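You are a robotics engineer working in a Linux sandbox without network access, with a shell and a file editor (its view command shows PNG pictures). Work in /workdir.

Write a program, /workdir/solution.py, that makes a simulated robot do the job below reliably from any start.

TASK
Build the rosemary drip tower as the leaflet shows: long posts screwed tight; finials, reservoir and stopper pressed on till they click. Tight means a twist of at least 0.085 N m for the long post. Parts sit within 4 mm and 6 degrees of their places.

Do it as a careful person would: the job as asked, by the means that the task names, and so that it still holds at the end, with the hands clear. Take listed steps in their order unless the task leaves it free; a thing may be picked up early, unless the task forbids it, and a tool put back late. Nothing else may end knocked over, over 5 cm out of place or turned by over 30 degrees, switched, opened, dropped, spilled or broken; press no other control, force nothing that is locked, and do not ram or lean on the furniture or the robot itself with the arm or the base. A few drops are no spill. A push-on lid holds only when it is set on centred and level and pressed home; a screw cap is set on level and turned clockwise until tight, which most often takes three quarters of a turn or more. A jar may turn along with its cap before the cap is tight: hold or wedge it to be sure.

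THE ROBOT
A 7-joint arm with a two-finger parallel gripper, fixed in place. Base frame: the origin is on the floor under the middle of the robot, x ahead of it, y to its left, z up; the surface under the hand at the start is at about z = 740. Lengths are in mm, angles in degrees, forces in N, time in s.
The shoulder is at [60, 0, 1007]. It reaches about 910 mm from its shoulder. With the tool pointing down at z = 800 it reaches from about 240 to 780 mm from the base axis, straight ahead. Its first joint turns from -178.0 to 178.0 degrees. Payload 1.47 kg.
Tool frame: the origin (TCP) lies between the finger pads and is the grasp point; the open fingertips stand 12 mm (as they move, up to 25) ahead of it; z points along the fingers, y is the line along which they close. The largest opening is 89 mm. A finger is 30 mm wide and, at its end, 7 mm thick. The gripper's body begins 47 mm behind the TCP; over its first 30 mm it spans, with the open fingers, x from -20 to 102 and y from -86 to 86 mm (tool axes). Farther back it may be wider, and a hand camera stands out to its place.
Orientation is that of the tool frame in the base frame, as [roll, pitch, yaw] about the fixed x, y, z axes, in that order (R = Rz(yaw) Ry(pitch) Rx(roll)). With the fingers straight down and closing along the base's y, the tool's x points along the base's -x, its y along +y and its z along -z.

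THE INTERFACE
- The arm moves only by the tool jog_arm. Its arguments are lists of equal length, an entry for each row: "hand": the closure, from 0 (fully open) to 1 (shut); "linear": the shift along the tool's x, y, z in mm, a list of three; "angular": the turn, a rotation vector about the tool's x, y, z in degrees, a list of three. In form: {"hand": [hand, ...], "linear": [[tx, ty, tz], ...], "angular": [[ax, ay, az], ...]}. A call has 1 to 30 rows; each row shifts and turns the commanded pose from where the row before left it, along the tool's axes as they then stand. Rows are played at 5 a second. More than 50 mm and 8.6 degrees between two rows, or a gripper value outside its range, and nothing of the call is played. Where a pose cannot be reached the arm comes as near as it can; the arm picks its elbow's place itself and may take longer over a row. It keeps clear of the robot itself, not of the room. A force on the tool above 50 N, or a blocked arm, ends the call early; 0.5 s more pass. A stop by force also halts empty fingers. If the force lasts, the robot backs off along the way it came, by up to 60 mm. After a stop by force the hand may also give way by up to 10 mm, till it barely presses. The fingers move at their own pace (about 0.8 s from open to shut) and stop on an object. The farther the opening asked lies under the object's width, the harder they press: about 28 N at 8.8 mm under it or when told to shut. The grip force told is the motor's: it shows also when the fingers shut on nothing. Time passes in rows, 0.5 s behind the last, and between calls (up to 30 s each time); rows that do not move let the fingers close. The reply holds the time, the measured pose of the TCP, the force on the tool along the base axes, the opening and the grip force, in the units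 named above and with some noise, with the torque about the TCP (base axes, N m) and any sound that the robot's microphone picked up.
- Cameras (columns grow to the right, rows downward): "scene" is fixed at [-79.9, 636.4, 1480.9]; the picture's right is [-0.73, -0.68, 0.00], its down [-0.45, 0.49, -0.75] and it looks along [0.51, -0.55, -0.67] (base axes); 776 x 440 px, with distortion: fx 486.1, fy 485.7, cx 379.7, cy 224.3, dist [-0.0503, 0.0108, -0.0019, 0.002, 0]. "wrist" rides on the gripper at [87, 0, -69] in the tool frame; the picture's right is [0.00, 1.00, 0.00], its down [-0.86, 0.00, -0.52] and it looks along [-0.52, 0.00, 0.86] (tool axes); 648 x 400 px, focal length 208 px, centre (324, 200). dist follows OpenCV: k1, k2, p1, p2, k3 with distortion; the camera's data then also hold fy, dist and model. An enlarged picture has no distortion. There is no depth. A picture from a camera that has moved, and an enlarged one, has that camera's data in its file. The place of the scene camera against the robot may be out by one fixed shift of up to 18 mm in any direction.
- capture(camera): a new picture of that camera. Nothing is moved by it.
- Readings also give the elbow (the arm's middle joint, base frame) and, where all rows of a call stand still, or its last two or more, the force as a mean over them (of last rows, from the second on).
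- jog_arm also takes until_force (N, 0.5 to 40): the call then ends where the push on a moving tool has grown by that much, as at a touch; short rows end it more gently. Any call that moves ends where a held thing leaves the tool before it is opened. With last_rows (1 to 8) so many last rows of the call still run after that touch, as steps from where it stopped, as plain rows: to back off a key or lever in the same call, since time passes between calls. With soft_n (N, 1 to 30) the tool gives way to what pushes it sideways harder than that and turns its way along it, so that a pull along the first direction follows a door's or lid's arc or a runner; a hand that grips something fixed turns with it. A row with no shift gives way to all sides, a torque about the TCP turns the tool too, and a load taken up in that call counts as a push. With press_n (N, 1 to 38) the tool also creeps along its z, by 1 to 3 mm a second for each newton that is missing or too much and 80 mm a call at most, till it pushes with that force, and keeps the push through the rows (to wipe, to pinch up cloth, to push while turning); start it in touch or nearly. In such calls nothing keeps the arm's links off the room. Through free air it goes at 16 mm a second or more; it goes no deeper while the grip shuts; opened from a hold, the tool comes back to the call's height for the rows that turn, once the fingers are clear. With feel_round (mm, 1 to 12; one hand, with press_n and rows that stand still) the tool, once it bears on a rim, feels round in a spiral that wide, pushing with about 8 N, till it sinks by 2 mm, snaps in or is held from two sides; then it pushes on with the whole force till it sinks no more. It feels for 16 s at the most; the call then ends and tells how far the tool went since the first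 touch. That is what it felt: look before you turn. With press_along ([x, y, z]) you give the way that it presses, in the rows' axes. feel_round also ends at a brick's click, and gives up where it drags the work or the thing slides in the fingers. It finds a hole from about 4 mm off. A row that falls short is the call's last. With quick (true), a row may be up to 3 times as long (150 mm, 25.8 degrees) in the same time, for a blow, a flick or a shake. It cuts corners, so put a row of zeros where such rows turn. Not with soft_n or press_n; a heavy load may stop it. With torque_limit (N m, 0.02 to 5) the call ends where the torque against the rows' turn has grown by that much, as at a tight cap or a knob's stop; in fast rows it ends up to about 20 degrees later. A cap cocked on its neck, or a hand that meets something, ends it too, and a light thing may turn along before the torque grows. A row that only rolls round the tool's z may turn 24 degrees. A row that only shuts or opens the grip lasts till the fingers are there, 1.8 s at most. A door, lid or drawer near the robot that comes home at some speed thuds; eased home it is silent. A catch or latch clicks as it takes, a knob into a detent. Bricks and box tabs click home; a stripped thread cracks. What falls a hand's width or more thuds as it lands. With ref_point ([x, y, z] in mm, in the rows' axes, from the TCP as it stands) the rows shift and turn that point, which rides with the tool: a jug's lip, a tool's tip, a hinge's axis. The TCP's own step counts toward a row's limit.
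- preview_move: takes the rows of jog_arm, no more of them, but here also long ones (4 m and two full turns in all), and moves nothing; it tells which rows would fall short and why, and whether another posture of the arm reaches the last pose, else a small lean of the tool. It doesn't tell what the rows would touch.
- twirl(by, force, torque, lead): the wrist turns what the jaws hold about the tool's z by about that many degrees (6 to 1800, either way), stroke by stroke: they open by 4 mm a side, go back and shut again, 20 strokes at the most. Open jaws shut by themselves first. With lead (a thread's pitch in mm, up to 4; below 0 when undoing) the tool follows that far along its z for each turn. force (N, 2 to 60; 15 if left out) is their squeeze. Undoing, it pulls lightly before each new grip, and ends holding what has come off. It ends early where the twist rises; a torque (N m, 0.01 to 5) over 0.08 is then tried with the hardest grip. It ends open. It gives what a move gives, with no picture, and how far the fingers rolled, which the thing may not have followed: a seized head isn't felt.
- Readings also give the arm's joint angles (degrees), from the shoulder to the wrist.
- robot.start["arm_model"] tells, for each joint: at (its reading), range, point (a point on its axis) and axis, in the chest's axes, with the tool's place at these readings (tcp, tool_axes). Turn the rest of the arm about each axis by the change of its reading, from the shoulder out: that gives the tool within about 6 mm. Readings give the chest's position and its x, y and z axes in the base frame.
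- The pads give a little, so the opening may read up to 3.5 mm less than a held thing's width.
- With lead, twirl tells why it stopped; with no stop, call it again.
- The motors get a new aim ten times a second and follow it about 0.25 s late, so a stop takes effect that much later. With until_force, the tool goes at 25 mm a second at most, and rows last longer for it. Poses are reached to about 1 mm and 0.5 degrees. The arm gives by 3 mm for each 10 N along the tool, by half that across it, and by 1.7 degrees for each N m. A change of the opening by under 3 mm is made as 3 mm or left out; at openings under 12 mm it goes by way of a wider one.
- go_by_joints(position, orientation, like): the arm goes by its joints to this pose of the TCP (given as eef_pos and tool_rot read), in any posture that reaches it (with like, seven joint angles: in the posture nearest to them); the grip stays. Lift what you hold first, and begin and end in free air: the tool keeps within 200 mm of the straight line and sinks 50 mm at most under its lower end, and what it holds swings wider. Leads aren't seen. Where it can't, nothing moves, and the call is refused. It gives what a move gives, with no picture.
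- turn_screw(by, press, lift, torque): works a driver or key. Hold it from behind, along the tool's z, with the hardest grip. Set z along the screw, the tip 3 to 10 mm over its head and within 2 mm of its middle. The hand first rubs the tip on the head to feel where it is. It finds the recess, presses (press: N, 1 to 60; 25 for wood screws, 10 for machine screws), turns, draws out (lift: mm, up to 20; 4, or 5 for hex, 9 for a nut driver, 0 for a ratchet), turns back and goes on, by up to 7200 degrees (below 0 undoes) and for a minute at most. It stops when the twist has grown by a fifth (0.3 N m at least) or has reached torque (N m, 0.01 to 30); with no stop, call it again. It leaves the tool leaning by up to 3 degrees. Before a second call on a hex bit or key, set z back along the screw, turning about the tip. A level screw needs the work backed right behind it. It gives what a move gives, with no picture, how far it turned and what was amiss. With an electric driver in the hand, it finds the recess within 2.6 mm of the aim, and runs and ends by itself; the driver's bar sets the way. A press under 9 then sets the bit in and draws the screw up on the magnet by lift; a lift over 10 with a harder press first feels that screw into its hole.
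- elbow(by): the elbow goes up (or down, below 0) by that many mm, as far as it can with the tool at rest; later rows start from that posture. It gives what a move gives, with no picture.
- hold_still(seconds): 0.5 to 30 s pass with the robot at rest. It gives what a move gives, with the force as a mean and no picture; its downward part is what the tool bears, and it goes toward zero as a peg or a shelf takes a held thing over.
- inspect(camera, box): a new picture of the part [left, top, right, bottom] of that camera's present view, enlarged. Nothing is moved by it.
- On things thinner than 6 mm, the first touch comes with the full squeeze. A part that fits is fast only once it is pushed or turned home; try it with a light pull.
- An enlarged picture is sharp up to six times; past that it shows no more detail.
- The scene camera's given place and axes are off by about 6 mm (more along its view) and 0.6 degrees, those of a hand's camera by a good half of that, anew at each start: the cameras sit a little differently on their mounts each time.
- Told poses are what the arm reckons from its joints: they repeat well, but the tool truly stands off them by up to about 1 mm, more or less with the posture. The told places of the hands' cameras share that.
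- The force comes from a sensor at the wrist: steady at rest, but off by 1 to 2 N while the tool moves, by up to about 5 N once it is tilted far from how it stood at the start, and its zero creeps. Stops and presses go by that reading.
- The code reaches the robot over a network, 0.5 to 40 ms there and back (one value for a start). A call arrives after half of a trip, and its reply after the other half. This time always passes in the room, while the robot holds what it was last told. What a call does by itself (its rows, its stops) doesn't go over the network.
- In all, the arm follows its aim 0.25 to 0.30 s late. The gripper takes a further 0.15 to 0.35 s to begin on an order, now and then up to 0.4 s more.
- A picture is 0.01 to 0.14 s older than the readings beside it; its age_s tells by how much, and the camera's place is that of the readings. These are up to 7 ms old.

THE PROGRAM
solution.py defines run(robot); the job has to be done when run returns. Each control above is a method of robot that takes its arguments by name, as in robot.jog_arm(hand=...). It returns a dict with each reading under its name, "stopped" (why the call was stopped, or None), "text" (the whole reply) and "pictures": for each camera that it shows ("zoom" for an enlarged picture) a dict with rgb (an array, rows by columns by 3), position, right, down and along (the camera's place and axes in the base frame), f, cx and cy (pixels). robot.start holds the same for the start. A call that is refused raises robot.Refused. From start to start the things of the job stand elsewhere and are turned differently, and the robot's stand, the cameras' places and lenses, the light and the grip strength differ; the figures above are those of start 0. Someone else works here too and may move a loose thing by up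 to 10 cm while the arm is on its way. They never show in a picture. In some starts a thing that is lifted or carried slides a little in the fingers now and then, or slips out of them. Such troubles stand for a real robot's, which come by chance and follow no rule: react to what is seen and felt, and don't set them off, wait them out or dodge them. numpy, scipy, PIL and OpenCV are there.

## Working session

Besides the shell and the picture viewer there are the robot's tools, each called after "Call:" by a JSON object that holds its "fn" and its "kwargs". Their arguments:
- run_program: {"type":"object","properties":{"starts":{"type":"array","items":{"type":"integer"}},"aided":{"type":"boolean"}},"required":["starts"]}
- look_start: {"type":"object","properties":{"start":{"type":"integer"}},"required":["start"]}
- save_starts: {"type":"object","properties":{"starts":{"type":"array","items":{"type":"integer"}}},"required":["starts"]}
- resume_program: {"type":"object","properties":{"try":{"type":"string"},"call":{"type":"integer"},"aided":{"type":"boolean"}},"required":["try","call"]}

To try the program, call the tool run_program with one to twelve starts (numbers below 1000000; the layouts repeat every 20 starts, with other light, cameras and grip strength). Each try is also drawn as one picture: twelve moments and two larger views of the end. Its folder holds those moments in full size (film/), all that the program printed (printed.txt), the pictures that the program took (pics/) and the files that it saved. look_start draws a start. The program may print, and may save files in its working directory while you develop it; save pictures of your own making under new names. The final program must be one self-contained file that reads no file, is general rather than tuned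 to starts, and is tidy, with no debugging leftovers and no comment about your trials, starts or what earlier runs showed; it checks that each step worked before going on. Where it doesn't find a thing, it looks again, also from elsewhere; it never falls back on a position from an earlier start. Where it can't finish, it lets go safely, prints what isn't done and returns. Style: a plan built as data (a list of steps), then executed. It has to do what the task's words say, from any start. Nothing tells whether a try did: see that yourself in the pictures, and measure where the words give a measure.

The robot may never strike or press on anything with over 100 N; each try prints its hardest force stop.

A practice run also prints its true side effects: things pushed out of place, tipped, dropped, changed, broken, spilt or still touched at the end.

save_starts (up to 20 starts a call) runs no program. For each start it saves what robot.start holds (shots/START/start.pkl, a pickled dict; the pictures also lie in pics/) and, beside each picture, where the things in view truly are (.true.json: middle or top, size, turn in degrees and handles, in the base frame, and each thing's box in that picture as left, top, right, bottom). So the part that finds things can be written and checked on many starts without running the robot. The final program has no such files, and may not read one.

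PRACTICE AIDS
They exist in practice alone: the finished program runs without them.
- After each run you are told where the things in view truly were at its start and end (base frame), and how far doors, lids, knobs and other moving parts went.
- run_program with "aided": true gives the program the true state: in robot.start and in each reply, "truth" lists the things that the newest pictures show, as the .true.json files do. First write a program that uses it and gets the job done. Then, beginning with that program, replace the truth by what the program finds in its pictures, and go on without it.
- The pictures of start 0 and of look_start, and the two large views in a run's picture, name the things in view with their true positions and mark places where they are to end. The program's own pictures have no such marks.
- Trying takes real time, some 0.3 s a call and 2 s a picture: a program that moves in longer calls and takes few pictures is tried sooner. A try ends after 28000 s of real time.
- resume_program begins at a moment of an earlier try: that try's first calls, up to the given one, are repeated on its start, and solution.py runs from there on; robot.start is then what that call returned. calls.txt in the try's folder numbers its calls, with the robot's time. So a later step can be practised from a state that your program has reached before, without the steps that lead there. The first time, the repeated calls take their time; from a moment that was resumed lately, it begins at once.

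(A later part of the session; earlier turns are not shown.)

```bash
cd /workdir && cat src/a_geometry.py src/b_kit.py
```

```text
"""Builds the rosemary drip tower from its leaflet.

Every part is a solid of revolution of known profile.  The wrist camera finds parts and seats by
fitting these profiles to the edges in its pictures, a planner picks grips and paths that keep the
hand and the arm clear of everything else, and each step is checked by feel and by sight.
Lengths are in mm, angles in degrees, forces in N; poses are 4 x 4 matrices in the base frame.
"""
import time
from copy import copy
from dataclasses import dataclass, replace
from functools import cached_property
from itertools import product

import cv2
import numpy as np
from scipy.spatial.transform import Rotation

# ---------------------------------------------------------------- geometry

FAR = 25.0   # gaps wider than this aren't measured


def frame(position=(0, 0, 0), rotation=np.eye(3)):
    pose = np.eye(4)
    pose[:3, :3], pose[:3, 3] = rotation, position
    return pose


def turn(vector):
    return Rotation.from_rotvec(vector, degrees=True).as_matrix()


def turn_vector(rotation):
    return Rotation.from_matrix(rotation[:3, :3]).as_rotvec(degrees=True)


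def spin(angle):
    return frame(rotation=turn([0, 0, angle]))


def nudge(x):
    """The pose given by a shift and a rotation vector."""
    return frame(x[:3], turn(x[3:6]))


def displaced(pose, x):
    """The pose shifted and turned about its own origin, along the axes of its parent frame."""
    return frame(pose[:3, 3] + x[:3], turn(x[3:6]) @ pose[:3, :3])


def difference(pose, other):
    """The displacement that takes the other pose to this one."""
    return np.r_[(pose - other)[:3, 3], turn_vector(pose @ inverse(other))]


def raised(pose, height):
    return frame([0, 0, height]) @ pose


def inverse(pose):
    return np.linalg.inv(pose)


def apply(pose, points):
    return np.asarray(points, float) @ pose[:3, :3].T + pose[:3, 3]


def bearing(vector):
    return np.degrees(np.arctan2(vector[1], vector[0]))


def apart(a, b):
    """The level distance between two poses."""
    return np.linalg.norm(a[:2, 3] - b[:2, 3])


def tilt(pose):
    return np.degrees(np.arccos(np.clip(pose[2, 2], -1, 1)))


def lies(pose):
    return 3 < tilt(pose) < 177


def circle(radius, height, count):
    t = np.linspace(0, 2 * np.pi, count, endpoint=False)
    return np.c_[radius * np.cos(t), radius * np.sin(t), np.full(count, float(height))]


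def grid(radius, step):
    """Level shifts that fill a square."""
    ticks = np.arange(-int(radius / step), int(radius / step) + 1) * step
    return np.stack(np.meshgrid(ticks, ticks, [0.0]), -1).reshape(-1, 3)


def cube(radius, step):
    """Shifts that fill a cube."""
    ticks = np.arange(-int(radius / step), int(radius / step) + 1) * step
    return np.stack(np.meshgrid(ticks, ticks, ticks), -1).reshape(-1, 3)


class Lathe:
    """A solid of revolution about an upright axis; its profile lists (radius, height) anticlockwise."""

    def __init__(self, profile, at=(0, 0), opaque=True):
        self.profile = np.array(profile, float)
        self.at = np.array([at[0], at[1], 0.0])
        self.opaque = opaque
        self.radius = self.profile[:, 0].max()
        self.low, self.high = self.profile[:, 1].min(), self.profile[:, 1].max()
        self.steps = np.diff(self.profile, axis=0)
        self.lengths = np.linalg.norm(self.steps, axis=1)
        self.normals = self.steps[:, ::-1] * [1, -1] / self.lengths[:, None]

    @cached_property
    def section(self):
        """The cut through the axis as a mask, ten cells to the mm, a little shrunk."""
        outline = np.vstack([self.profile, self.profile[::-1] * [-1, 1]]) + [self.radius + 1, 1 - self.low]
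        mask = np.zeros((int((self.high - self.low) * 10) + 22, int(self.radius * 20) + 22), np.uint8)
        cv2.fillPoly(mask, [np.round(outline * 10).astype(np.int32)], 1)
        return cv2.erode(mask, np.ones((5, 5), np.uint8))

    @cached_property
    def balance(self):
        """The height of the centre of mass."""
        weights = self.section @ np.abs(np.arange(self.section.shape[1]) / 10 - self.radius - 1)
        return weights @ (np.arange(len(weights)) / 10 + self.low - 1) / weights.sum()

    def outer_radii(self, heights):
        rows = self.section[((heights + 1 - self.low) * 10).astype(int)]
        return self.radius + 1.2 - rows.argmax(1) / 10

    def resting_tilts(self):
        """The tilts of the axis at which the solid can rest on a level top, least first."""
        outline = np.vstack([self.profile, self.profile * [-1, 1]]) - [0, self.balance]
        hull = cv2.convexHull(outline.astype(np.float32))[:, 0]
        sides = [(a, b, (b - a) / np.linalg.norm(b - a)) for a, b in zip(hull, np.roll(hull, -1, axis=0))]
        return sorted({round(abs(bearing(along))) for a, b, along in sides
                       if a @ along < -1 and b @ along > 1 and np.linalg.norm(b - a) > 6})

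    def moved(self, pose):
        """The same solid, still upright, at the place to which the pose takes it."""
        other = copy(self)
        other.at, other.section = apply(pose, self.at), self.section
        return other

    def hides(self, points, eye):
        """Which points lie behind this solid as seen from the eye."""
        hidden = np.zeros(len(points), bool)
        if not self.opaque:
            return hidden
        p, d = points - self.at, eye - points
        a = np.maximum((d[:, :2] ** 2).sum(1), 1e-9)
        middle = -(p[:, :2] * d[:, :2]).sum(1) / a
        half = np.sqrt(np.maximum(middle ** 2 - ((p[:, :2] ** 2).sum(1) - self.radius ** 2) / a, 0))
        ends = (np.array([[self.low], [self.high]]) - p[:, 2]) / np.where(np.abs(d[:, 2]) < 1e-6, 1e-6, d[:, 2])
        first = np.maximum(np.maximum(middle - half, ends.min(0)), 0)
        last = np.minimum(np.minimum(middle + half, ends.max(0)), 1)
        k = last > first
        if not k.any():
            return hidden
        t = first[k, None] + (last - first)[k, None] * np.linspace(0.02, 0.98, 40)
        q = p[k, None] + t[..., None] * d[k, None]
        rows = ((q[..., 2] + 1 - self.low) * 10 + 0.5).astype(int)
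        columns = ((np.hypot(q[..., 0], q[..., 1]) + self.radius + 1) * 10 + 0.5).astype(int)
        hidden[k] = self.section[rows, columns].any(1)
        return hidden

    def edges(self, eye, spacing):
        """Points and tangents of the creases and of the outline as seen from the eye."""
        eye = eye - self.at
        far, toward = np.hypot(*eye[:2]), np.arctan2(eye[1], eye[0])
        points, tangents = [np.zeros((0, 3))], [np.zeros((0, 3))]
        for (r, h), *sides in zip(self.profile[1:], self.normals, self.normals[1:]):
            t = np.linspace(0, 2 * np.pi, max(10, int(2 * np.pi * r / spacing)), endpoint=False)
            one, other = (n[0] * (far * np.cos(t) - r) + n[1] * (eye[2] - h) > 0 for n in sides)
            t = toward + t[one | other if sides[0] @ sides[1] < 0.8 else one ^ other]
            points.append(np.stack([r * np.cos(t), r * np.sin(t), h + 0 * t], 1))
            tangents.append(np.stack([-np.sin(t), np.cos(t), 0 * t], 1))
        for (r, h), n, step, length in zip(self.profile, self.normals, self.steps, self.lengths):
            grazing = n[0] * r - n[1] * (eye[2] - h)
            if n[0] < 0.1 or abs(grazing) >= n[0] * far:
                continue
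            count = max(1, round(length / spacing))
            along = [r, h] + (np.arange(count)[:, None] + 0.5) / count * step
            for t in toward + np.arccos(grazing / (n[0] * far)) * np.array([1, -1]):
                plane = np.array([[np.cos(t), np.sin(t), 0], [0, 0, 1]])
                points.append(along @ plane)
                tangents.append(np.tile(step @ plane / length, (count, 1)))
        return np.vstack(points) + self.at, np.vstack(tangents)

    def surface(self):
        rings = []
        for start, step, length in zip(self.profile, self.steps, self.lengths):
            for s in np.linspace(0, 1, int(length / 6) + 1, endpoint=False):
                r, h = start + s * step
                rings.append(circle(r, h, int(r * 1.2) + 8))
        return np.vstack(rings) + self.at


class Block:
    """A box along the axes of its frame, with its edges along z rounded."""

    def __init__(self, x, y, z, rounding=0.0):
        self.low, self.high = np.sort(np.array([x, y, z], float), axis=1).T
        self.rounding = rounding

    @cached_property
    def corners(self):
        return np.stack(np.meshgrid(*zip(self.low, self.high)), -1).reshape(-1, 3)

    def hides(self, points, eye):
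        d = eye - points
        ends = (np.array([self.low + 0.2, self.high - 0.2])[:, None] - points) / np.where(np.abs(d) < 1e-6, 1e-6, d)
        return np.maximum(ends.min(0).max(1), 0) < np.minimum(ends.max(0).min(1), 1)

    def edges(self, eye, spacing):
        """The rim of the top face."""
        corners = self.corners[[1, 3, 7, 5, 1]]
        points, tangents = [], []
        for a, b in zip(corners, corners[1:]):
            count = int(np.linalg.norm(b - a) / spacing) + 1
            points.append(np.linspace(a, b, count, endpoint=False))
            tangents.append(np.tile((b - a) / np.linalg.norm(b - a), (count, 1)))
        return np.vstack(points), np.vstack(tangents)

    def surface(self):
        ticks = [np.linspace(a, b, int((b - a) / 12) + 2) for a, b in zip(self.low, self.high)]
        return np.stack(np.meshgrid(*ticks), -1).reshape(-1, 3)


def block_distance(blocks, points):
    """The least distance between any of the blocks and any of the points."""
    low, high = np.array([b.low for b in blocks]), np.array([b.high for b in blocks])
    points = points[((points > low.min(0) - FAR) & (points < high.max(0) + FAR)).all(1)]
    rounding = np.array([b.rounding for b in blocks])
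    out = np.abs(points[:, None] - (low + high) / 2) - (high - low) / 2
    level = np.hypot(*np.maximum(np.moveaxis(out[..., :2], 2, 0) + rounding, 0)) - rounding
    return np.hypot(np.maximum(level, 0), np.maximum(out[..., 2], 0)).min(initial=FAR)


def segment_distance(a, b, points):
    along = np.clip((points - a) @ (b - a) / ((b - a) @ (b - a)), 0, 1)
    return np.linalg.norm(points - a - along[:, None] * (b - a), axis=1).min(initial=1000)


# ---------------------------------------------------------------- the kit

TABLE_TOP = 740.0
TABLE_HALF = np.array([600.0, 350.0])
POST_SPOTS = [54 * np.array([np.cos(a), np.sin(a)]) for a in np.radians([90, 210, 330])]

# Colours as (blueness, greenness, lightness) against the table, in log units, and their spread.
SLATE = (-0.25, -0.02, -0.2), (0.12, 0.05, 0.4)
WALNUT = (-0.85, -0.04, -0.25), (0.25, 0.06, 0.45)
COPPER = (-0.95, -0.04, 0.35), (0.35, 0.07, 0.5)
BRASS = (-1.1, 0.17, 0.0), (0.45, 0.11, 0.7)
BLACK = (-0.55, 0.0, -0.8), (0.4, 0.07, 0.5)
STEEL = (-0.38, -0.02, 0.55), (0.22, 0.05, 0.5)
GLASS = (-0.27, 0.03, 0.4), (0.15, 0.05, 0.5)
GREEN = (-0.55, 0.45, -0.1), (0.3, 0.17, 0.6)
AMBER = (-1.4, 0.02, 0.1), (0.45, 0.1, 0.6)
PAPER = (-0.4, 0.0, 0.5), (0.18, 0.06, 0.6)


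@dataclass(eq=False)
class Kind:
    """A kind of part, with its foot at the origin and its axis along z."""
    name: str
    solids: list
    colour: tuple
    patch: np.ndarray       # points that show this colour
    width: float = 0.0      # across the grip
    tips: float = 0.0       # the height of the fingertips in the grip
    ring: bool = False      # whether it is taken with one finger in its hole
    symmetry: int = 0       # the turn after which it looks the same; 0 if it is round
    crown: float = 0.0      # the opening at which the fingertips bear on its top
    plug: float = 0.0       # the radius of its foot, if that is wide and goes into a hole
    rights: int = 0         # a tilt from which it rights itself when it is let go
    perforated: tuple = ()  # heights at which small holes tell its foot from its top

    @cached_property
    def surface(self):
        return np.vstack([solid.surface() for solid in self.solids])

    @cached_property
    def hull(self):
        return Block((-self.radius, self.radius), (-self.radius, self.radius), (0, self.height), self.radius)

    @cached_property
    def rests(self):
        """The poses in which it can rest on the table, the most upright first."""
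        return [self.on_table(angle) for angle in self.solids[0].resting_tilts() if not (self.symmetry and angle)]

    @cached_property
    def stances(self):
        """The poses in which it may be let go on the table, the most upright first."""
        return sorted(self.rests + [self.on_table(self.rights)] * bool(self.rights), key=tilt)

    def on_table(self, angle):
        return raised(self.tilted(angle), TABLE_TOP - apply(self.tilted(angle), self.surface)[:, 2].min())

    def tilted(self, angle):
        """Its pose with its middle at the origin and its axis tilted toward x."""
        return nudge([0, 0, 0, 0, angle, 0]) @ frame([0, 0, -self.height / 2])

    @cached_property
    def attitudes(self):
        """Poses with its middle at the origin and its axis pointing every way."""
        step = 15 if self.size < 4 * self.radius else 7.5
        return [spin(a) @ self.tilted(t) for t in np.arange(0, 91 if self.symmetry else 181, step)
                for a in np.linspace(0, 360, int(360 / step * np.sin(np.radians(t))) + 1, endpoint=False)]

    @property
    def size(self):
        """The radius of the ball that holds it."""
        return np.hypot(self.radius, self.height / 2)

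    @property
    def grain(self):
        """The width of a pixel in which its shape still shows."""
        return min(self.size / 22, self.radius / 6)

    @property
    def radius(self):
        return self.solids[0].radius

    @property
    def height(self):
        return self.solids[0].high


def post_profile(body, pin):
    return [(0, 0), (7.9, 0), (7.9, body), (4, body), (4, body + pin - 2), (2.55, body + pin), (0, body + pin)]


def axis_points(low, high):
    return np.linspace([0, 0, low], [0, 0, high], 8)


BASE = Kind("tower base",
            [Lathe([(0, 0), (82.9, 0), (82.9, 21), (82, 22.2), (29.9, 22.2), (29.9, 19.2), (0, 19.2)])]
            + [Lathe([(4, 22.2), (4, 33.5), (3, 35.2), (0, 35.2)], at) for at in POST_SPOTS],
            SLATE, np.vstack([circle(72, 22, 16), circle(40, 22, 8)]), symmetry=120)
SHELF = Kind("ring shelf",
             [Lathe([(25.27, 5), (25.27, 0), (68.05, 0), (68.05, 10), (25.27, 10), (25.27, 5)])]
             + [Lathe([(5.4, 10), (4.36, 10), (4.36, 9)], at, opaque=False) for at in POST_SPOTS],
             WALNUT, np.vstack([circle(63, 10, 16), circle(32, 10, 8)]),
             width=47, tips=1.5, ring=True, symmetry=120, crown=60)
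LONG_POST = Kind("long post", [Lathe(post_profile(105, 24))], BRASS, axis_points(35, 100), width=15.8, tips=72)
SHORT_POST = Kind("short post", [Lathe(post_profile(70, 20))], BLACK, axis_points(30, 55), width=15.8, tips=42)
DISH = Kind("drip dish",
            [Lathe([(0, 0), (27.5, 0), (29.07, 1.6), (29.07, 15.1), (26.06, 15.1), (26.06, 4), (0, 4)])],
            COPPER, circle(18, 10, 8), width=58.1, tips=7, crown=48, plug=29)
CARAFE = Kind("carafe",
              [Lathe([(0, 0), (22.2, 0), (24.8, 3.7), (24.8, 41), (18.15, 56.5), (18.15, 66.5), (14.9, 66.5),
                      (14.9, 56), (21, 42), (21, 4), (0, 4)])],
              GLASS, circle(16, 25, 8), width=36.3, tips=56.5, crown=26, plug=25)
CUP = Kind("infusion cup",
           [Lathe([(0, 0), (21.55, 0), (24.54, 4), (24.54, 34.2), (29.05, 34.2), (29.05, 40), (24.54, 40),
                   (24.54, 60.1), (21.4, 60.1), (21.4, 4), (0, 4)])],
           ((-0.7, 0.1, 0.4), (0.4, 0.1, 0.6)), circle(27, 40, 12), width=49.1, tips=44, crown=39, plug=24)
FILTER = Kind("steel filter",
              [Lathe([(0, 0), (18, 0), (20.65, 3), (20.65, 42.1), (24.56, 42.1), (24.56, 52), (18.4, 52),
                      (17.4, 50.85), (17.4, 4), (0, 4)])],
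              STEEL, circle(21.5, 52, 8), width=49.1, tips=44, crown=36, plug=21)
POD = Kind("rosemary pod", [Lathe([(0, 0), (14.5, 0), (16.47, 2.5), (16.47, 55.3), (15, 58), (0, 58)])],
           GREEN, circle(10, 50, 8), width=32.9, tips=50.5, plug=17, perforated=(8, 11, 14, 17))
LID = Kind("spreader lid", [Lathe([(0, 10.3), (17, 10.3), (17, 0), (23.55, 0), (23.55, 17), (0, 17)])],
           STEEL, circle(17, 17, 8), width=47.1, tips=4)
FINIAL = Kind("finial",
              [Lathe([(0, 0), (8.9, 0)] + [(8.9 * np.cos(a), 12 + 10.3 * np.sin(a))
                                           for a in np.radians(np.arange(0, 90, 15))] + [(0, 22.3)])],
              BRASS, circle(5, 12, 8), width=17.8, tips=3, rights=25)
VALVE = Kind("drip valve",
             [Lathe([(0, 0), (22.4, 0), (24.6, 4), (24.6, 11.1), (29.07, 11.1), (29.07, 15.1), (12, 15.1),
                     (12, 19.1), (13.4, 19.1), (13.4, 28.1), (12, 28.1), (12, 31.1), (5, 31.1), (5, 40.2),
                     (3.65, 42.1), (0, 42.1)])],
             ((-0.42, -0.02, 0.4), (0.28, 0.05, 0.6)), circle(24, 15, 8), width=26.8, tips=18.5, plug=24, rights=48)
RESERVOIR = Kind("reservoir",
                 [Lathe([(0, 11), (5.3, 11), (5.3, 1), (6.15, 0), (18.9, 0), (18.9, 16), (28.1, 24), (28.1, 54),
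                         (13.8, 64), (13.8, 76.2), (10, 76.2), (10, 62), (0, 62)])],
                 AMBER, np.vstack([circle(20, 42, 8), axis_points(45, 70)]), width=56.2, tips=33, crown=16)
STOPPER = Kind("stopper",
               [Lathe([(0, 0), (7.55, 0), (9.6, 3.4), (9.6, 11.4), (14.45, 11.4), (14.45, 23.4), (11.5, 25.2),
                       (6.5, 26.8), (3.2, 27.4), (0, 27.4)])],
               WALNUT, circle(9, 22, 8), width=28.9, tips=13.5)
LEAFLET = Kind("leaflet", [Block((-210, 210), (0, 297), (-3, 0))], PAPER,
               np.vstack([np.linspace([-200, 6, 0], [200, 6, 0], 20), np.linspace([-203, 6, 0], [-203, 200, 0], 8),
                          np.linspace([203, 6, 0], [203, 200, 0], 8)]))
RACK = Kind("rack", [Block((-82, 82), (-54, 54), (0, 30))], WALNUT, np.zeros((1, 3)))
POSTS = LONG_POST, SHORT_POST
LEAFLET_SLOPE = 60.0
RACK_FLOOR = 6.0


@dataclass(eq=False)
class Thing:
    kind: Kind
    pose: np.ndarray
    fitted: bool = False    # whether it is part of the tower
    strayed: bool = False   # whether it has left the place where it was laid out

    @property
    def middle(self):
        return apply(self.pose, [0, 0, self.kind.height / 2])

    @property
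    def points(self):
        return apply(self.pose, self.kind.surface)

    @property
    def shape(self):
        return self.kind.solids, self.pose

    def settled(self, degrees, mm):
        """Its pose with its y axis level, and flat on the table if it is this close to a rest there."""
        kind, heading, angle = self.kind, spin(bearing(self.pose[:, 2])), tilt(self.pose)
        for rest in kind.rests:
            if abs(tilt(rest) - angle) < degrees and abs(Thing(kind, rest).middle[2] - self.middle[2]) < mm:
                return frame(self.middle * [1, 1, 0]) @ heading @ rest
        return frame(self.middle) @ heading @ kind.tilted(angle * (angle > 3))

    def level_distance(self, places):
        """How far places lie outside its outline as seen from above."""
        outline = cv2.convexHull(self.points[:, :2].astype(np.float32))[:, 0]
        sides = np.roll(outline, -1, axis=0) - outline
        normals = sides[:, ::-1] * [1, -1] / (np.linalg.norm(sides, axis=1, keepdims=True) + 1e-9)
        return (places[:, :2] @ normals.T - (outline * normals).sum(1)).max(1)
```

```bash
cd /workdir && cat src/e_room.py
```

```text
# ---------------------------------------------------------------- planning

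LEANS = (0, 5, -5, 10, -10, 17, -17, 25, -25, 35, -35, 45)
AZIMUTHS = np.arange(0, 360, 15)
SIGHT_LINE = np.array([-np.sin(np.radians(15)), 0, np.cos(np.radians(15))])
LEAST_GAP = 0.3
TRAVEL_GAP = 14.0
TRAVEL_HEIGHT = 85.0    # clears any loose part, also one that has been moved unseen
BUMP = 10.0             # the push at which a way counts as blocked
APPROACH_PLAY = 14.0
RELEASE_PLAY = 8.0
ROWS_PER_DEGREE = np.array([0.35, 0.35, 0.25, 0.25, 0.15, 0.15, 0.13])


@dataclass
class Grip:
    """A way to hold a part; it may yet be turned about the part's axis."""
    pose: np.ndarray    # of the tool in the frame of the part
    width: float
    span: float         # the widest section that the fingers have to pass
    cost: float

    def turned(self, angle):
        return replace(self, pose=spin(angle) @ self.pose)

    def shape(self, play):
        """The space that the hand takes up as it opens this much wider than the part."""
        return PALM + fingers(self.span + play) + fingers(self.width)

    def lift(self, thing):
        """How far above this grip the open hand is clear of the part and has it in view."""
        tips = apply(thing.pose @ self.pose, [[x, 0, fingertips(self.width)] for x in (-15, 15)])
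        return 26 + thing.points[:, 2].max() - tips[:, 2].min()

    def least_slant(self, pose):
        """How far from straight down the tool points at best, with the part in this pose."""
        return abs(180 - tilt(self.pose) - tilt(pose))

    def placings(self, pose):
        """The part's pose turned every way on the spot; if it lies, with this grip rolled to its top."""
        roll = spin(bearing(-pose[2]) - bearing(self.pose[:, 2]) if lies(pose) else 0)
        return [displaced(pose, [0, 0, 0, 0, 0, a]) @ roll for a in AZIMUTHS]


def top_grips(kind, slant_weight=0.0):
    """The grips from above on a standing part."""
    grips = []
    for lean, side in product(LEANS, (1, -1) if kind.ring else (0,)):
        width = kind.width - abs(side) * min(abs(lean) / 4, 4)     # a leaning finger dips only a corner into a ring
        tool, tip = pointing(0, lean), fingertips(width)
        corners = apply(tool, [[-15, 0, tip], [15, 0, tip]])
        crossing = apply(tool, [-15 * np.clip(lean / 40, -0.85, 0.85), 0, tip])
        pose = frame([-crossing[0], side * (kind.radius - width / 2), kind.tips - corners[:, 2].min()]) @ tool
        grips.append(Grip(pose, width, kind.width, slant_weight * abs(lean)))
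    return grips


def side_grips(kind, poses):
    """Grips across a part's axis, from any slant, that keep the fingertips off the ground in each of the poses."""
    heights = np.arange(0.75, kind.height - 0.5, 1.5)
    radii = kind.solids[0].outer_radii(heights)
    section = np.array([(x, 0, h) for h, r in zip(heights, radii) for x in np.arange(-30, 31, 3) if abs(x) < r])
    thickness = 2 * np.sqrt(np.interp(section[:, 2], heights, radii) ** 2 - section[:, 0] ** 2)
    places = np.array(list(product(np.arange(-18, 18.1, 1.5), [0], np.arange(-12, kind.height + 12, 1.5))))
    grips = []
    for lean in range(-165, 166, 15):
        tool = pointing(0, lean)
        across, behind = ((places @ axis)[:, None] - section @ axis for axis in (tool[:3, 0], tool[:3, 2]))
        widths = (thickness * ((np.abs(across) < 17) & (behind > -2) & (behind < 44))).max(1)
        touching = ((np.abs(across) < 14) & (behind > 1.5) & (behind < 28) & (section[:, 0] == 0)
                    & (thickness > widths[:, None] - 1))
        length = 1.5 * touching.sum(1)
        lever = np.abs(touching @ (section[:, 2] - kind.solids[0].balance)) * 1.5 / np.maximum(length, 1)
        costs = np.where(length > 4, 0.6 * np.maximum(14 - length, 0) + lever / 10, np.inf)
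        costs += np.abs(np.where(touching, behind, 0).max(1) - 15) / 20
        for pose in poses:
            up = np.array([-np.sign(lean) * np.hypot(*pose[2, :2]), 0, pose[2, 2]])
            costs[places @ up - 15 * abs(tool[:3, 0] @ up) < (kind.surface @ up).min() + 1.8] = np.inf
        for _ in range(4):
            k = costs.argmin()
            if np.isfinite(costs[k]):
                pose = frame(places[k]) @ tool @ frame([0, 0, -fingertips(widths[k])])
                grips.append(Grip(pose, widths[k], 2 * kind.radius, costs[k]))
                costs[np.linalg.norm(places - places[k], axis=1) < kind.height / 6] = np.inf
    return grips


def narrowest(gaps):
    """The least gap on a way, leaving out those that only widen from its start or narrow toward its end."""
    widest = np.minimum(np.maximum.accumulate(gaps), np.maximum.accumulate(gaps[::-1])[::-1])
    return min(gaps.max(), gaps[gaps < widest - 1].min(initial=FAR))


@dataclass
class Carry:
    """How a part gets to its goal."""
    grip: Grip      # on the part where it rests
    turn: float     # how far the goal is turned about its axis to suit the arm
    cost: float


class Room:
    """What is known to be where, and how the arm can move among it."""

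    def __init__(self, chain, table):
        self.chain, self.table, self.things, self.last_seen = chain, table, [], {}
        self.shunned = []   # tool poses at which there was trouble

    def lose(self, thing, how):
        """Forgets a part that has to be looked for again."""
        self.things.remove(thing)
        self.last_seen[thing.kind] = thing.middle
        raise Trouble(f"the {thing.kind.name} {how}")

    def obstacles(self, *left_out):
        """Points on all other things, and round the space under a fitted shelf, as the hand comes from above."""
        things = [thing for thing in self.things if thing not in left_out]
        skirts = [apply(t.pose, circle(SHELF.radius, -depth, 60))
                  for t in things if t.kind is SHELF and t.fitted for depth in range(12, 120, 12)]
        return np.vstack([np.zeros((0, 3))] + [thing.points for thing in things] + skirts)

    def near(self, thing):
        """The shapes of the things that may hide some of this one."""
        return [t.shape for t in self.things if t is not thing and t.kind is not LEAFLET and apart(t.pose, thing.pose) < 160]

    def nearest(self, kind):
        """The loose part of this kind that is nearest to the robot; one that has strayed comes first."""
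        loose = [thing for thing in self.things if thing.kind is kind and not thing.fitted]
        if not loose:
            raise Missing(f"no {kind.name} can be found")
        return min(loose, key=lambda thing: (not thing.strayed, apart(thing.pose, frame(self.chain.shoulder))))

    def has_space(self, thing):
        return all(other.level_distance(thing.points).min() > -4 for other in self.things if other.kind is not RACK)

    def is_known(self, thing):
        """Whether its middle lies inside a part whose place is known."""
        return any(block_distance([other.kind.hull], apply(inverse(other.pose), [thing.middle])) == 0
                   for other in self.things if other.kind.width)

    def neighbours(self, thing):
        """The loose parts that may be in the way of the hand at this one, nearest first."""
        gaps = {t: t.level_distance(thing.points).min() for t in self.things if t.kind.width and not t.fitted}
        return sorted((t for t in gaps if t is not thing and gaps[t] < 60), key=gaps.get)

    def perches(self, kind, around):
        """Places round a point where the middle of a part may be that lies on or against other things."""
        places = grid(200, 2.5 * kind.grain) + around * [1, 1, 0]
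        tops = np.max([np.where(t.level_distance(places) < kind.size, t.points[:, 2].max(), 0)
                       for t in self.things if t.kind is not LEAFLET], axis=0)
        return np.vstack([places[tops + kind.size > z] + [0, 0, z]
                          for z in np.arange(TABLE_TOP + 6, tops.max() + kind.size, 2.5 * kind.grain)]
                         + [np.zeros((0, 3))])

    def add_rack(self):
        """Places the rack under the posts once all of them are known."""
        rows = [[t.pose[:3, 3] for t in self.things if t.kind is kind] for kind in POSTS]
        if sum(map(len, rows)) == 6 and not any(thing.kind is RACK for thing in self.things):
            one, other = np.mean(rows, axis=1)
            self.things.append(Thing(RACK, frame([*(one + other)[:2] / 2, TABLE_TOP]) @ spin(bearing(one - other) + 90)))

    def gaps(self, joints, blocks, points, load=None):
        """For each posture, the least gap between the robot with its load and the table, the wall or the points."""
        corners = np.vstack([block.corners for block in blocks])
        tall, gaps = points[points[:, 2] > TABLE_TOP + 60], []
        for pose, links, axes in zip(*self.chain.forward(joints)):
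            hand, wrist = apply(inverse(self.table) @ pose, corners), apply(pose, WRIST_POINT)
            found = [block_distance(blocks, apply(inverse(pose), points)), hand[:, 2].min(),
                     TABLE_HALF[0] + 45 - hand[:, 0].max(), links[5, 2] - TABLE_TOP - LINK_RADIUS - LINK_BULGE / 2]
            for side in (links + LINK_BULGE * axes, links - LINK_BULGE * axes):
                found += [segment_distance(end, side[5], tall) - LINK_RADIUS for end in (side[3], wrist)]
            if load:
                part = pose @ load.pose
                found += [block_distance([load.kind.hull], apply(inverse(part), points)),
                          apply(part, load.kind.surface)[:, 2].min() - TABLE_TOP]
            gaps.append(min(found))
        return np.array(gaps)

    def station_costs(self, poses, lift, blocks, points):
        """The cost of working at each pose, coming straight down to it from this high above."""
        poses, corners = np.array(poses), np.vstack([block.corners for block in blocks])
        slant = np.array([180 - tilt(pose) for pose in poses])
        costs = np.full(len(poses), np.inf)
        some = (slant < 95) & ((poses[:, 2, :3] @ corners.T).min(1) + poses[:, 2, 3] > TABLE_TOP + LEAST_GAP)
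        if some.any():
            low, slack, high = np.split(self.chain.solve([raised(p, h) for h in (0, 6, lift) for p in poses[some]]), 3)
            strain = self.chain.strain(low) + self.chain.strain(high) + np.abs(low[:, 6]) / 400
            fit = (np.abs(high - low)[:, 4:].max(1) < 60) & np.isfinite(slack[:, 0])
            some[some] = fit
        if some.any():
            costs[some] = (strain[fit] + (slant[some] / 20) ** 2
                           + np.where(self.gaps(low[fit], blocks, points) < LEAST_GAP, np.inf, 0)
                           + 12 * np.maximum(1 - self.gaps(slack[fit], blocks, points) / 8, 0) ** 2)
        for pose in self.shunned:
            near = np.linalg.norm(poses[:, :2, 3] - pose[:2, 3], axis=1) < 25
            costs += 12 * near * np.exp(-(np.linalg.norm(poses[:, :3, :3] - pose[:3, :3], axis=(1, 2)) / 0.6) ** 2)
        return costs

    def placing_costs(self, kind, grip, goal, lift, points):
        """The cost of putting a part so held at its goal, for each of the grip's placings."""
        return self.station_costs([pose @ grip.pose for pose in grip.placings(goal)],
                                  max(lift, grip.lift(Thing(kind, grip.placings(goal)[0]))),
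                                  grip.shape(RELEASE_PLAY), points)

    def resting_costs(self, kind, grip, goal):
        """The same for a spare spot, where a part that lies with its top away from the robot is hard to stand up."""
        outward = spin(bearing(goal[:3, 3] - self.chain.shoulder))[:, 0] * (tilt(goal) > kind.rights + 1)
        away = np.array([max(pose[:, 2] @ outward, 0) for pose in grip.placings(goal)])
        return self.placing_costs(kind, grip, raised(goal, 2), 0, self.obstacles()) + 30 * away

    def taking_costs(self, thing, grip):
        """The cost of taking a part with this grip turned by each of the azimuths."""
        poses = [thing.pose @ spin(a) @ grip.pose for a in AZIMUTHS]
        upper = grip.turned(AZIMUTHS[np.argmin([pose[2, 2] for pose in poses])])
        return self.station_costs(poses, upper.lift(thing), grip.shape(APPROACH_PLAY), self.obstacles(thing))

    def plan_carry(self, thing, goals, grips, lift=0.0):
        """The cheapest way to bring a part to the first of the goals that one of the grips can reach, or None."""
        kind, points, best = thing.kind, self.obstacles(thing), None
        matching = np.subtract.outer(AZIMUTHS, AZIMUTHS) % (kind.symmetry or 1) == 0

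        def least_cost(grip):
            return grip.cost + sum((grip.least_slant(pose) / 20) ** 2 for pose in (thing.pose, goals[0]))

        for grip in sorted(grips, key=least_cost):
            if best and least_cost(grip) > best.cost or block_distance(PALM, apply(inverse(grip.pose), kind.surface)) < 4:
                continue
            picks = self.taking_costs(thing, grip)
            for goal in goals if np.isfinite(picks).any() else ():
                costs = grip.cost + picks[:, None] + self.placing_costs(kind, grip, goal, lift, points)
                costs[~matching] = np.inf
                if costs.min() < (best.cost if best else np.inf):
                    pick, put = AZIMUTHS[list(np.unravel_index(costs.argmin(), costs.shape))]
                    best = Carry(grip.turned(pick), put - pick, costs.min())
                if np.isfinite(costs).any():
                    break
        return best

    def plan_twirl(self, thing):
        """The upright grip on a post from which the wrist turns it best."""
        grip = top_grips(thing.kind)[0]
        costs = self.taking_costs(thing, grip)
        if not np.isfinite(costs).any():
            raise Trouble(f"the {thing.kind.name} can't be turned where it stands")
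        return grip.turned(AZIMUTHS[costs.argmin()])

    def plan_press(self, thing):
        """The tool's pose with the fingertips on top of the part, or None."""
        kind, poses = thing.kind, []
        for lean, yaw in product(LEANS[:9], AZIMUTHS):
            tool = pointing(yaw, lean)
            contact = apply(tool, [-11 * np.sign(lean), 0, fingertips(kind.crown)])
            poses.append(frame(apply(thing.pose, [0, 0, kind.height]) - contact) @ tool)
        costs = self.station_costs(poses, 25, PALM + fingers(kind.crown), self.obstacles(thing))
        costs += [0.1 * (180 - tilt(pose)) for pose in poses]
        return poses[costs.argmin()] if np.isfinite(costs).any() else None

    def viewpoint(self, target, camera, distance, yaws, slant):
        """The easiest tool pose from which the camera sees the target from this far and about so aslant, or None."""
        poses, costs = [], []
        for yaw, lean in product(yaws, range(-25, 64, 8)):
            tool = pointing(bearing(target - self.chain.shoulder) + yaw, lean)
            poses.append(frame(target - apply(tool, camera + distance * SIGHT_LINE)) @ tool)
            costs.append(((lean - 15 + slant) / 15) ** 2 + abs(yaw - yaws[0]) / 90)
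        return self.easiest(poses, costs)

    def easiest(self, poses, costs):
        """Of the poses that the open hand can take in free air, the one of least cost, or None."""
        joints, points = self.chain.solve(poses), self.obstacles()
        costs = costs + self.chain.strain(joints)
        for k in np.argsort(costs):
            if np.isfinite(costs[k]) and self.gaps(joints[[k]], PALM + fingers(FULL_OPENING), points)[0] > 20:
                return poses[k]
        return None

    def aloft(self, pose, height):
        """The pose raised to at least this height, and drawn in or out as far as the arm needs."""
        outward = (pose[:3, 3] - self.chain.shoulder) * [1, 1, 0]
        outward /= np.linalg.norm(outward)
        poses = [frame(outward * d) @ raised(pose, max(height - pose[2, 3], 0))
                 for d in (0, -30, 30, -60, 60, -100, 100, -150, -200)]
        return poses[np.argmin(self.chain.strain(self.chain.solve(poses)) + 0.7 * np.arange(len(poses)))]

    def ascent(self, pose, height):
        """Poses that lead to this height: straight up as far as the arm goes with ease, then drawn in or out."""
        if pose[2, 3] >= height:
            return []
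        column = [raised(pose, h) for h in np.linspace(0, height - pose[2, 3], 9)]
        strain = self.chain.strain(self.chain.solve(column))
        easy = int(np.cumprod(strain < strain[0] + 2.5).sum())
        return column[1:easy][-1:] + [self.aloft(pose, height)] * (easy < len(column))

    def route(self, start, joints, goal, opening, load=None):
        """The legs of the lowest clear way: the postures along each, and whether it has to be felt out."""
        points, blocks = self.obstacles(), PALM + fingers(opening)
        outline = np.vstack([block.corners for block in blocks] + ([load.points] if load else []))
        floor = TABLE_TOP + TRAVEL_HEIGHT + max(pose[2, 3] - apply(pose, outline)[:, 2].min() for pose in (start, goal))
        lowest, best = min(start[2, 3], goal[2, 3]), (2.0, None)
        direct = [0] * int(lowest > floor or apart(start, goal) < 25)
        for height in direct + list(np.arange(max(lowest + 30, floor), 1350, 40)):
            way = self.ascent(start, height) + self.ascent(goal, height)[::-1] + [goal]
            postures = np.vstack([joints, self.chain.solve(way)])
            if np.isnan(postures).any():
                continue
            legs = [np.linspace(a, b, int(np.abs(b - a) @ ROWS_PER_DEGREE * 1.5) + 2)
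                    for a, b in zip(postures, postures[1:])]
            gaps = [self.gaps(leg, blocks, points, load) for leg in legs]
            if gaps[-1][-1] < LEAST_GAP / 2:
                break
            sinking = [end[2, 3] < min(floor, before[2, 3]) - 5 for before, end in zip([start] + way, way)]
            felt = [gap.min() < TRAVEL_GAP or sinks for gap, sinks in zip(gaps, sinking)]
            best = max(best, (narrowest(np.concatenate(gaps)), list(zip(legs, felt))), key=lambda item: item[0])
            if best[0] >= TRAVEL_GAP:
                break
        if best[1] is None:
            raise Trouble("there is no clear way for the arm")
        return best[1]

    def free_places(self, step, gap, *left_out):
        """Level places on the table, at least this far from the things on it."""
        places = grid(TABLE_HALF[0], step)
        places = apply(self.table, places[(np.abs(places[:, :2]) < TABLE_HALF - gap).all(1)]) * [1, 1, 0]
        for thing in self.things:
            if thing not in left_out and (gap > 10 or thing.kind is not RACK):
                places = places[thing.level_distance(places) > gap]
        return places

    def spare_spots(self, thing):
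        """Shifts from the origin, best first, to places where a part may rest in easy reach with space round it."""
        places = self.free_places(20.0, thing.kind.size + 20, thing)
        offsets = (places - self.chain.shoulder)[:, :2]
        awkward = np.abs(np.linalg.norm(offsets, axis=1) - 500) + 12 * np.maximum(np.abs(bearing(offsets.T)) - 70, 0)
        space = np.min([other.level_distance(places) for other in self.things if other is not thing], axis=0)
        way = np.linalg.norm((places - thing.middle)[:, :2], axis=1)
        order = np.argsort(awkward + 0.2 * way - 2 * np.minimum(space, 150))
        return [frame(place) for place in places[order[:80:8]]]


class Mover(Arm):
    """The arm on its ways through the room."""

    def __init__(self, robot, room):
        super().__init__(robot)
        self.room, self.load, self.grip, self.load_width = room, None, None, 0.0
        self.goal, self.free_height = self.pose, 0.0

    @property
    def holding(self):
        return self.load is not None and self.opening > self.load_width - 4

    def check(self, stopped):
        if self.load and not self.holding:
            raise Trouble(f"the {self.load.kind.name} slipped from the fingers")
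        if stopped:
            raise Trouble(f"the arm was stopped: {stopped}")

    def travel(self, goal):
        """Goes to the goal by the joints; where there is little room, it feels its way in rows."""
        self.goal, self.free_height = goal, 0.0
        for postures, felt in self.room.route(self.pose, self.joints, goal, self.opening, self.load):
            for part in np.array_split(np.arange(len(postures) - 1), int(np.ptp(postures[:, 0]) / 55) + 1):
                some = postures[part[0]:part[-1] + 2]
                poses = list(self.room.chain.forward(some)[0])
                if np.ptp(some, axis=0).max() > 0.2:
                    self.check(self.play(poses, until_force=BUMP) if felt else self.swing(poses, some[-1]))
        self.free_height = goal[2, 3]

    def retreat(self):
        """Rises straight up into free air."""
        self.glide(raised(self.aim, max(self.free_height - self.aim[2, 3], 20)), 15, until_force=25)
```

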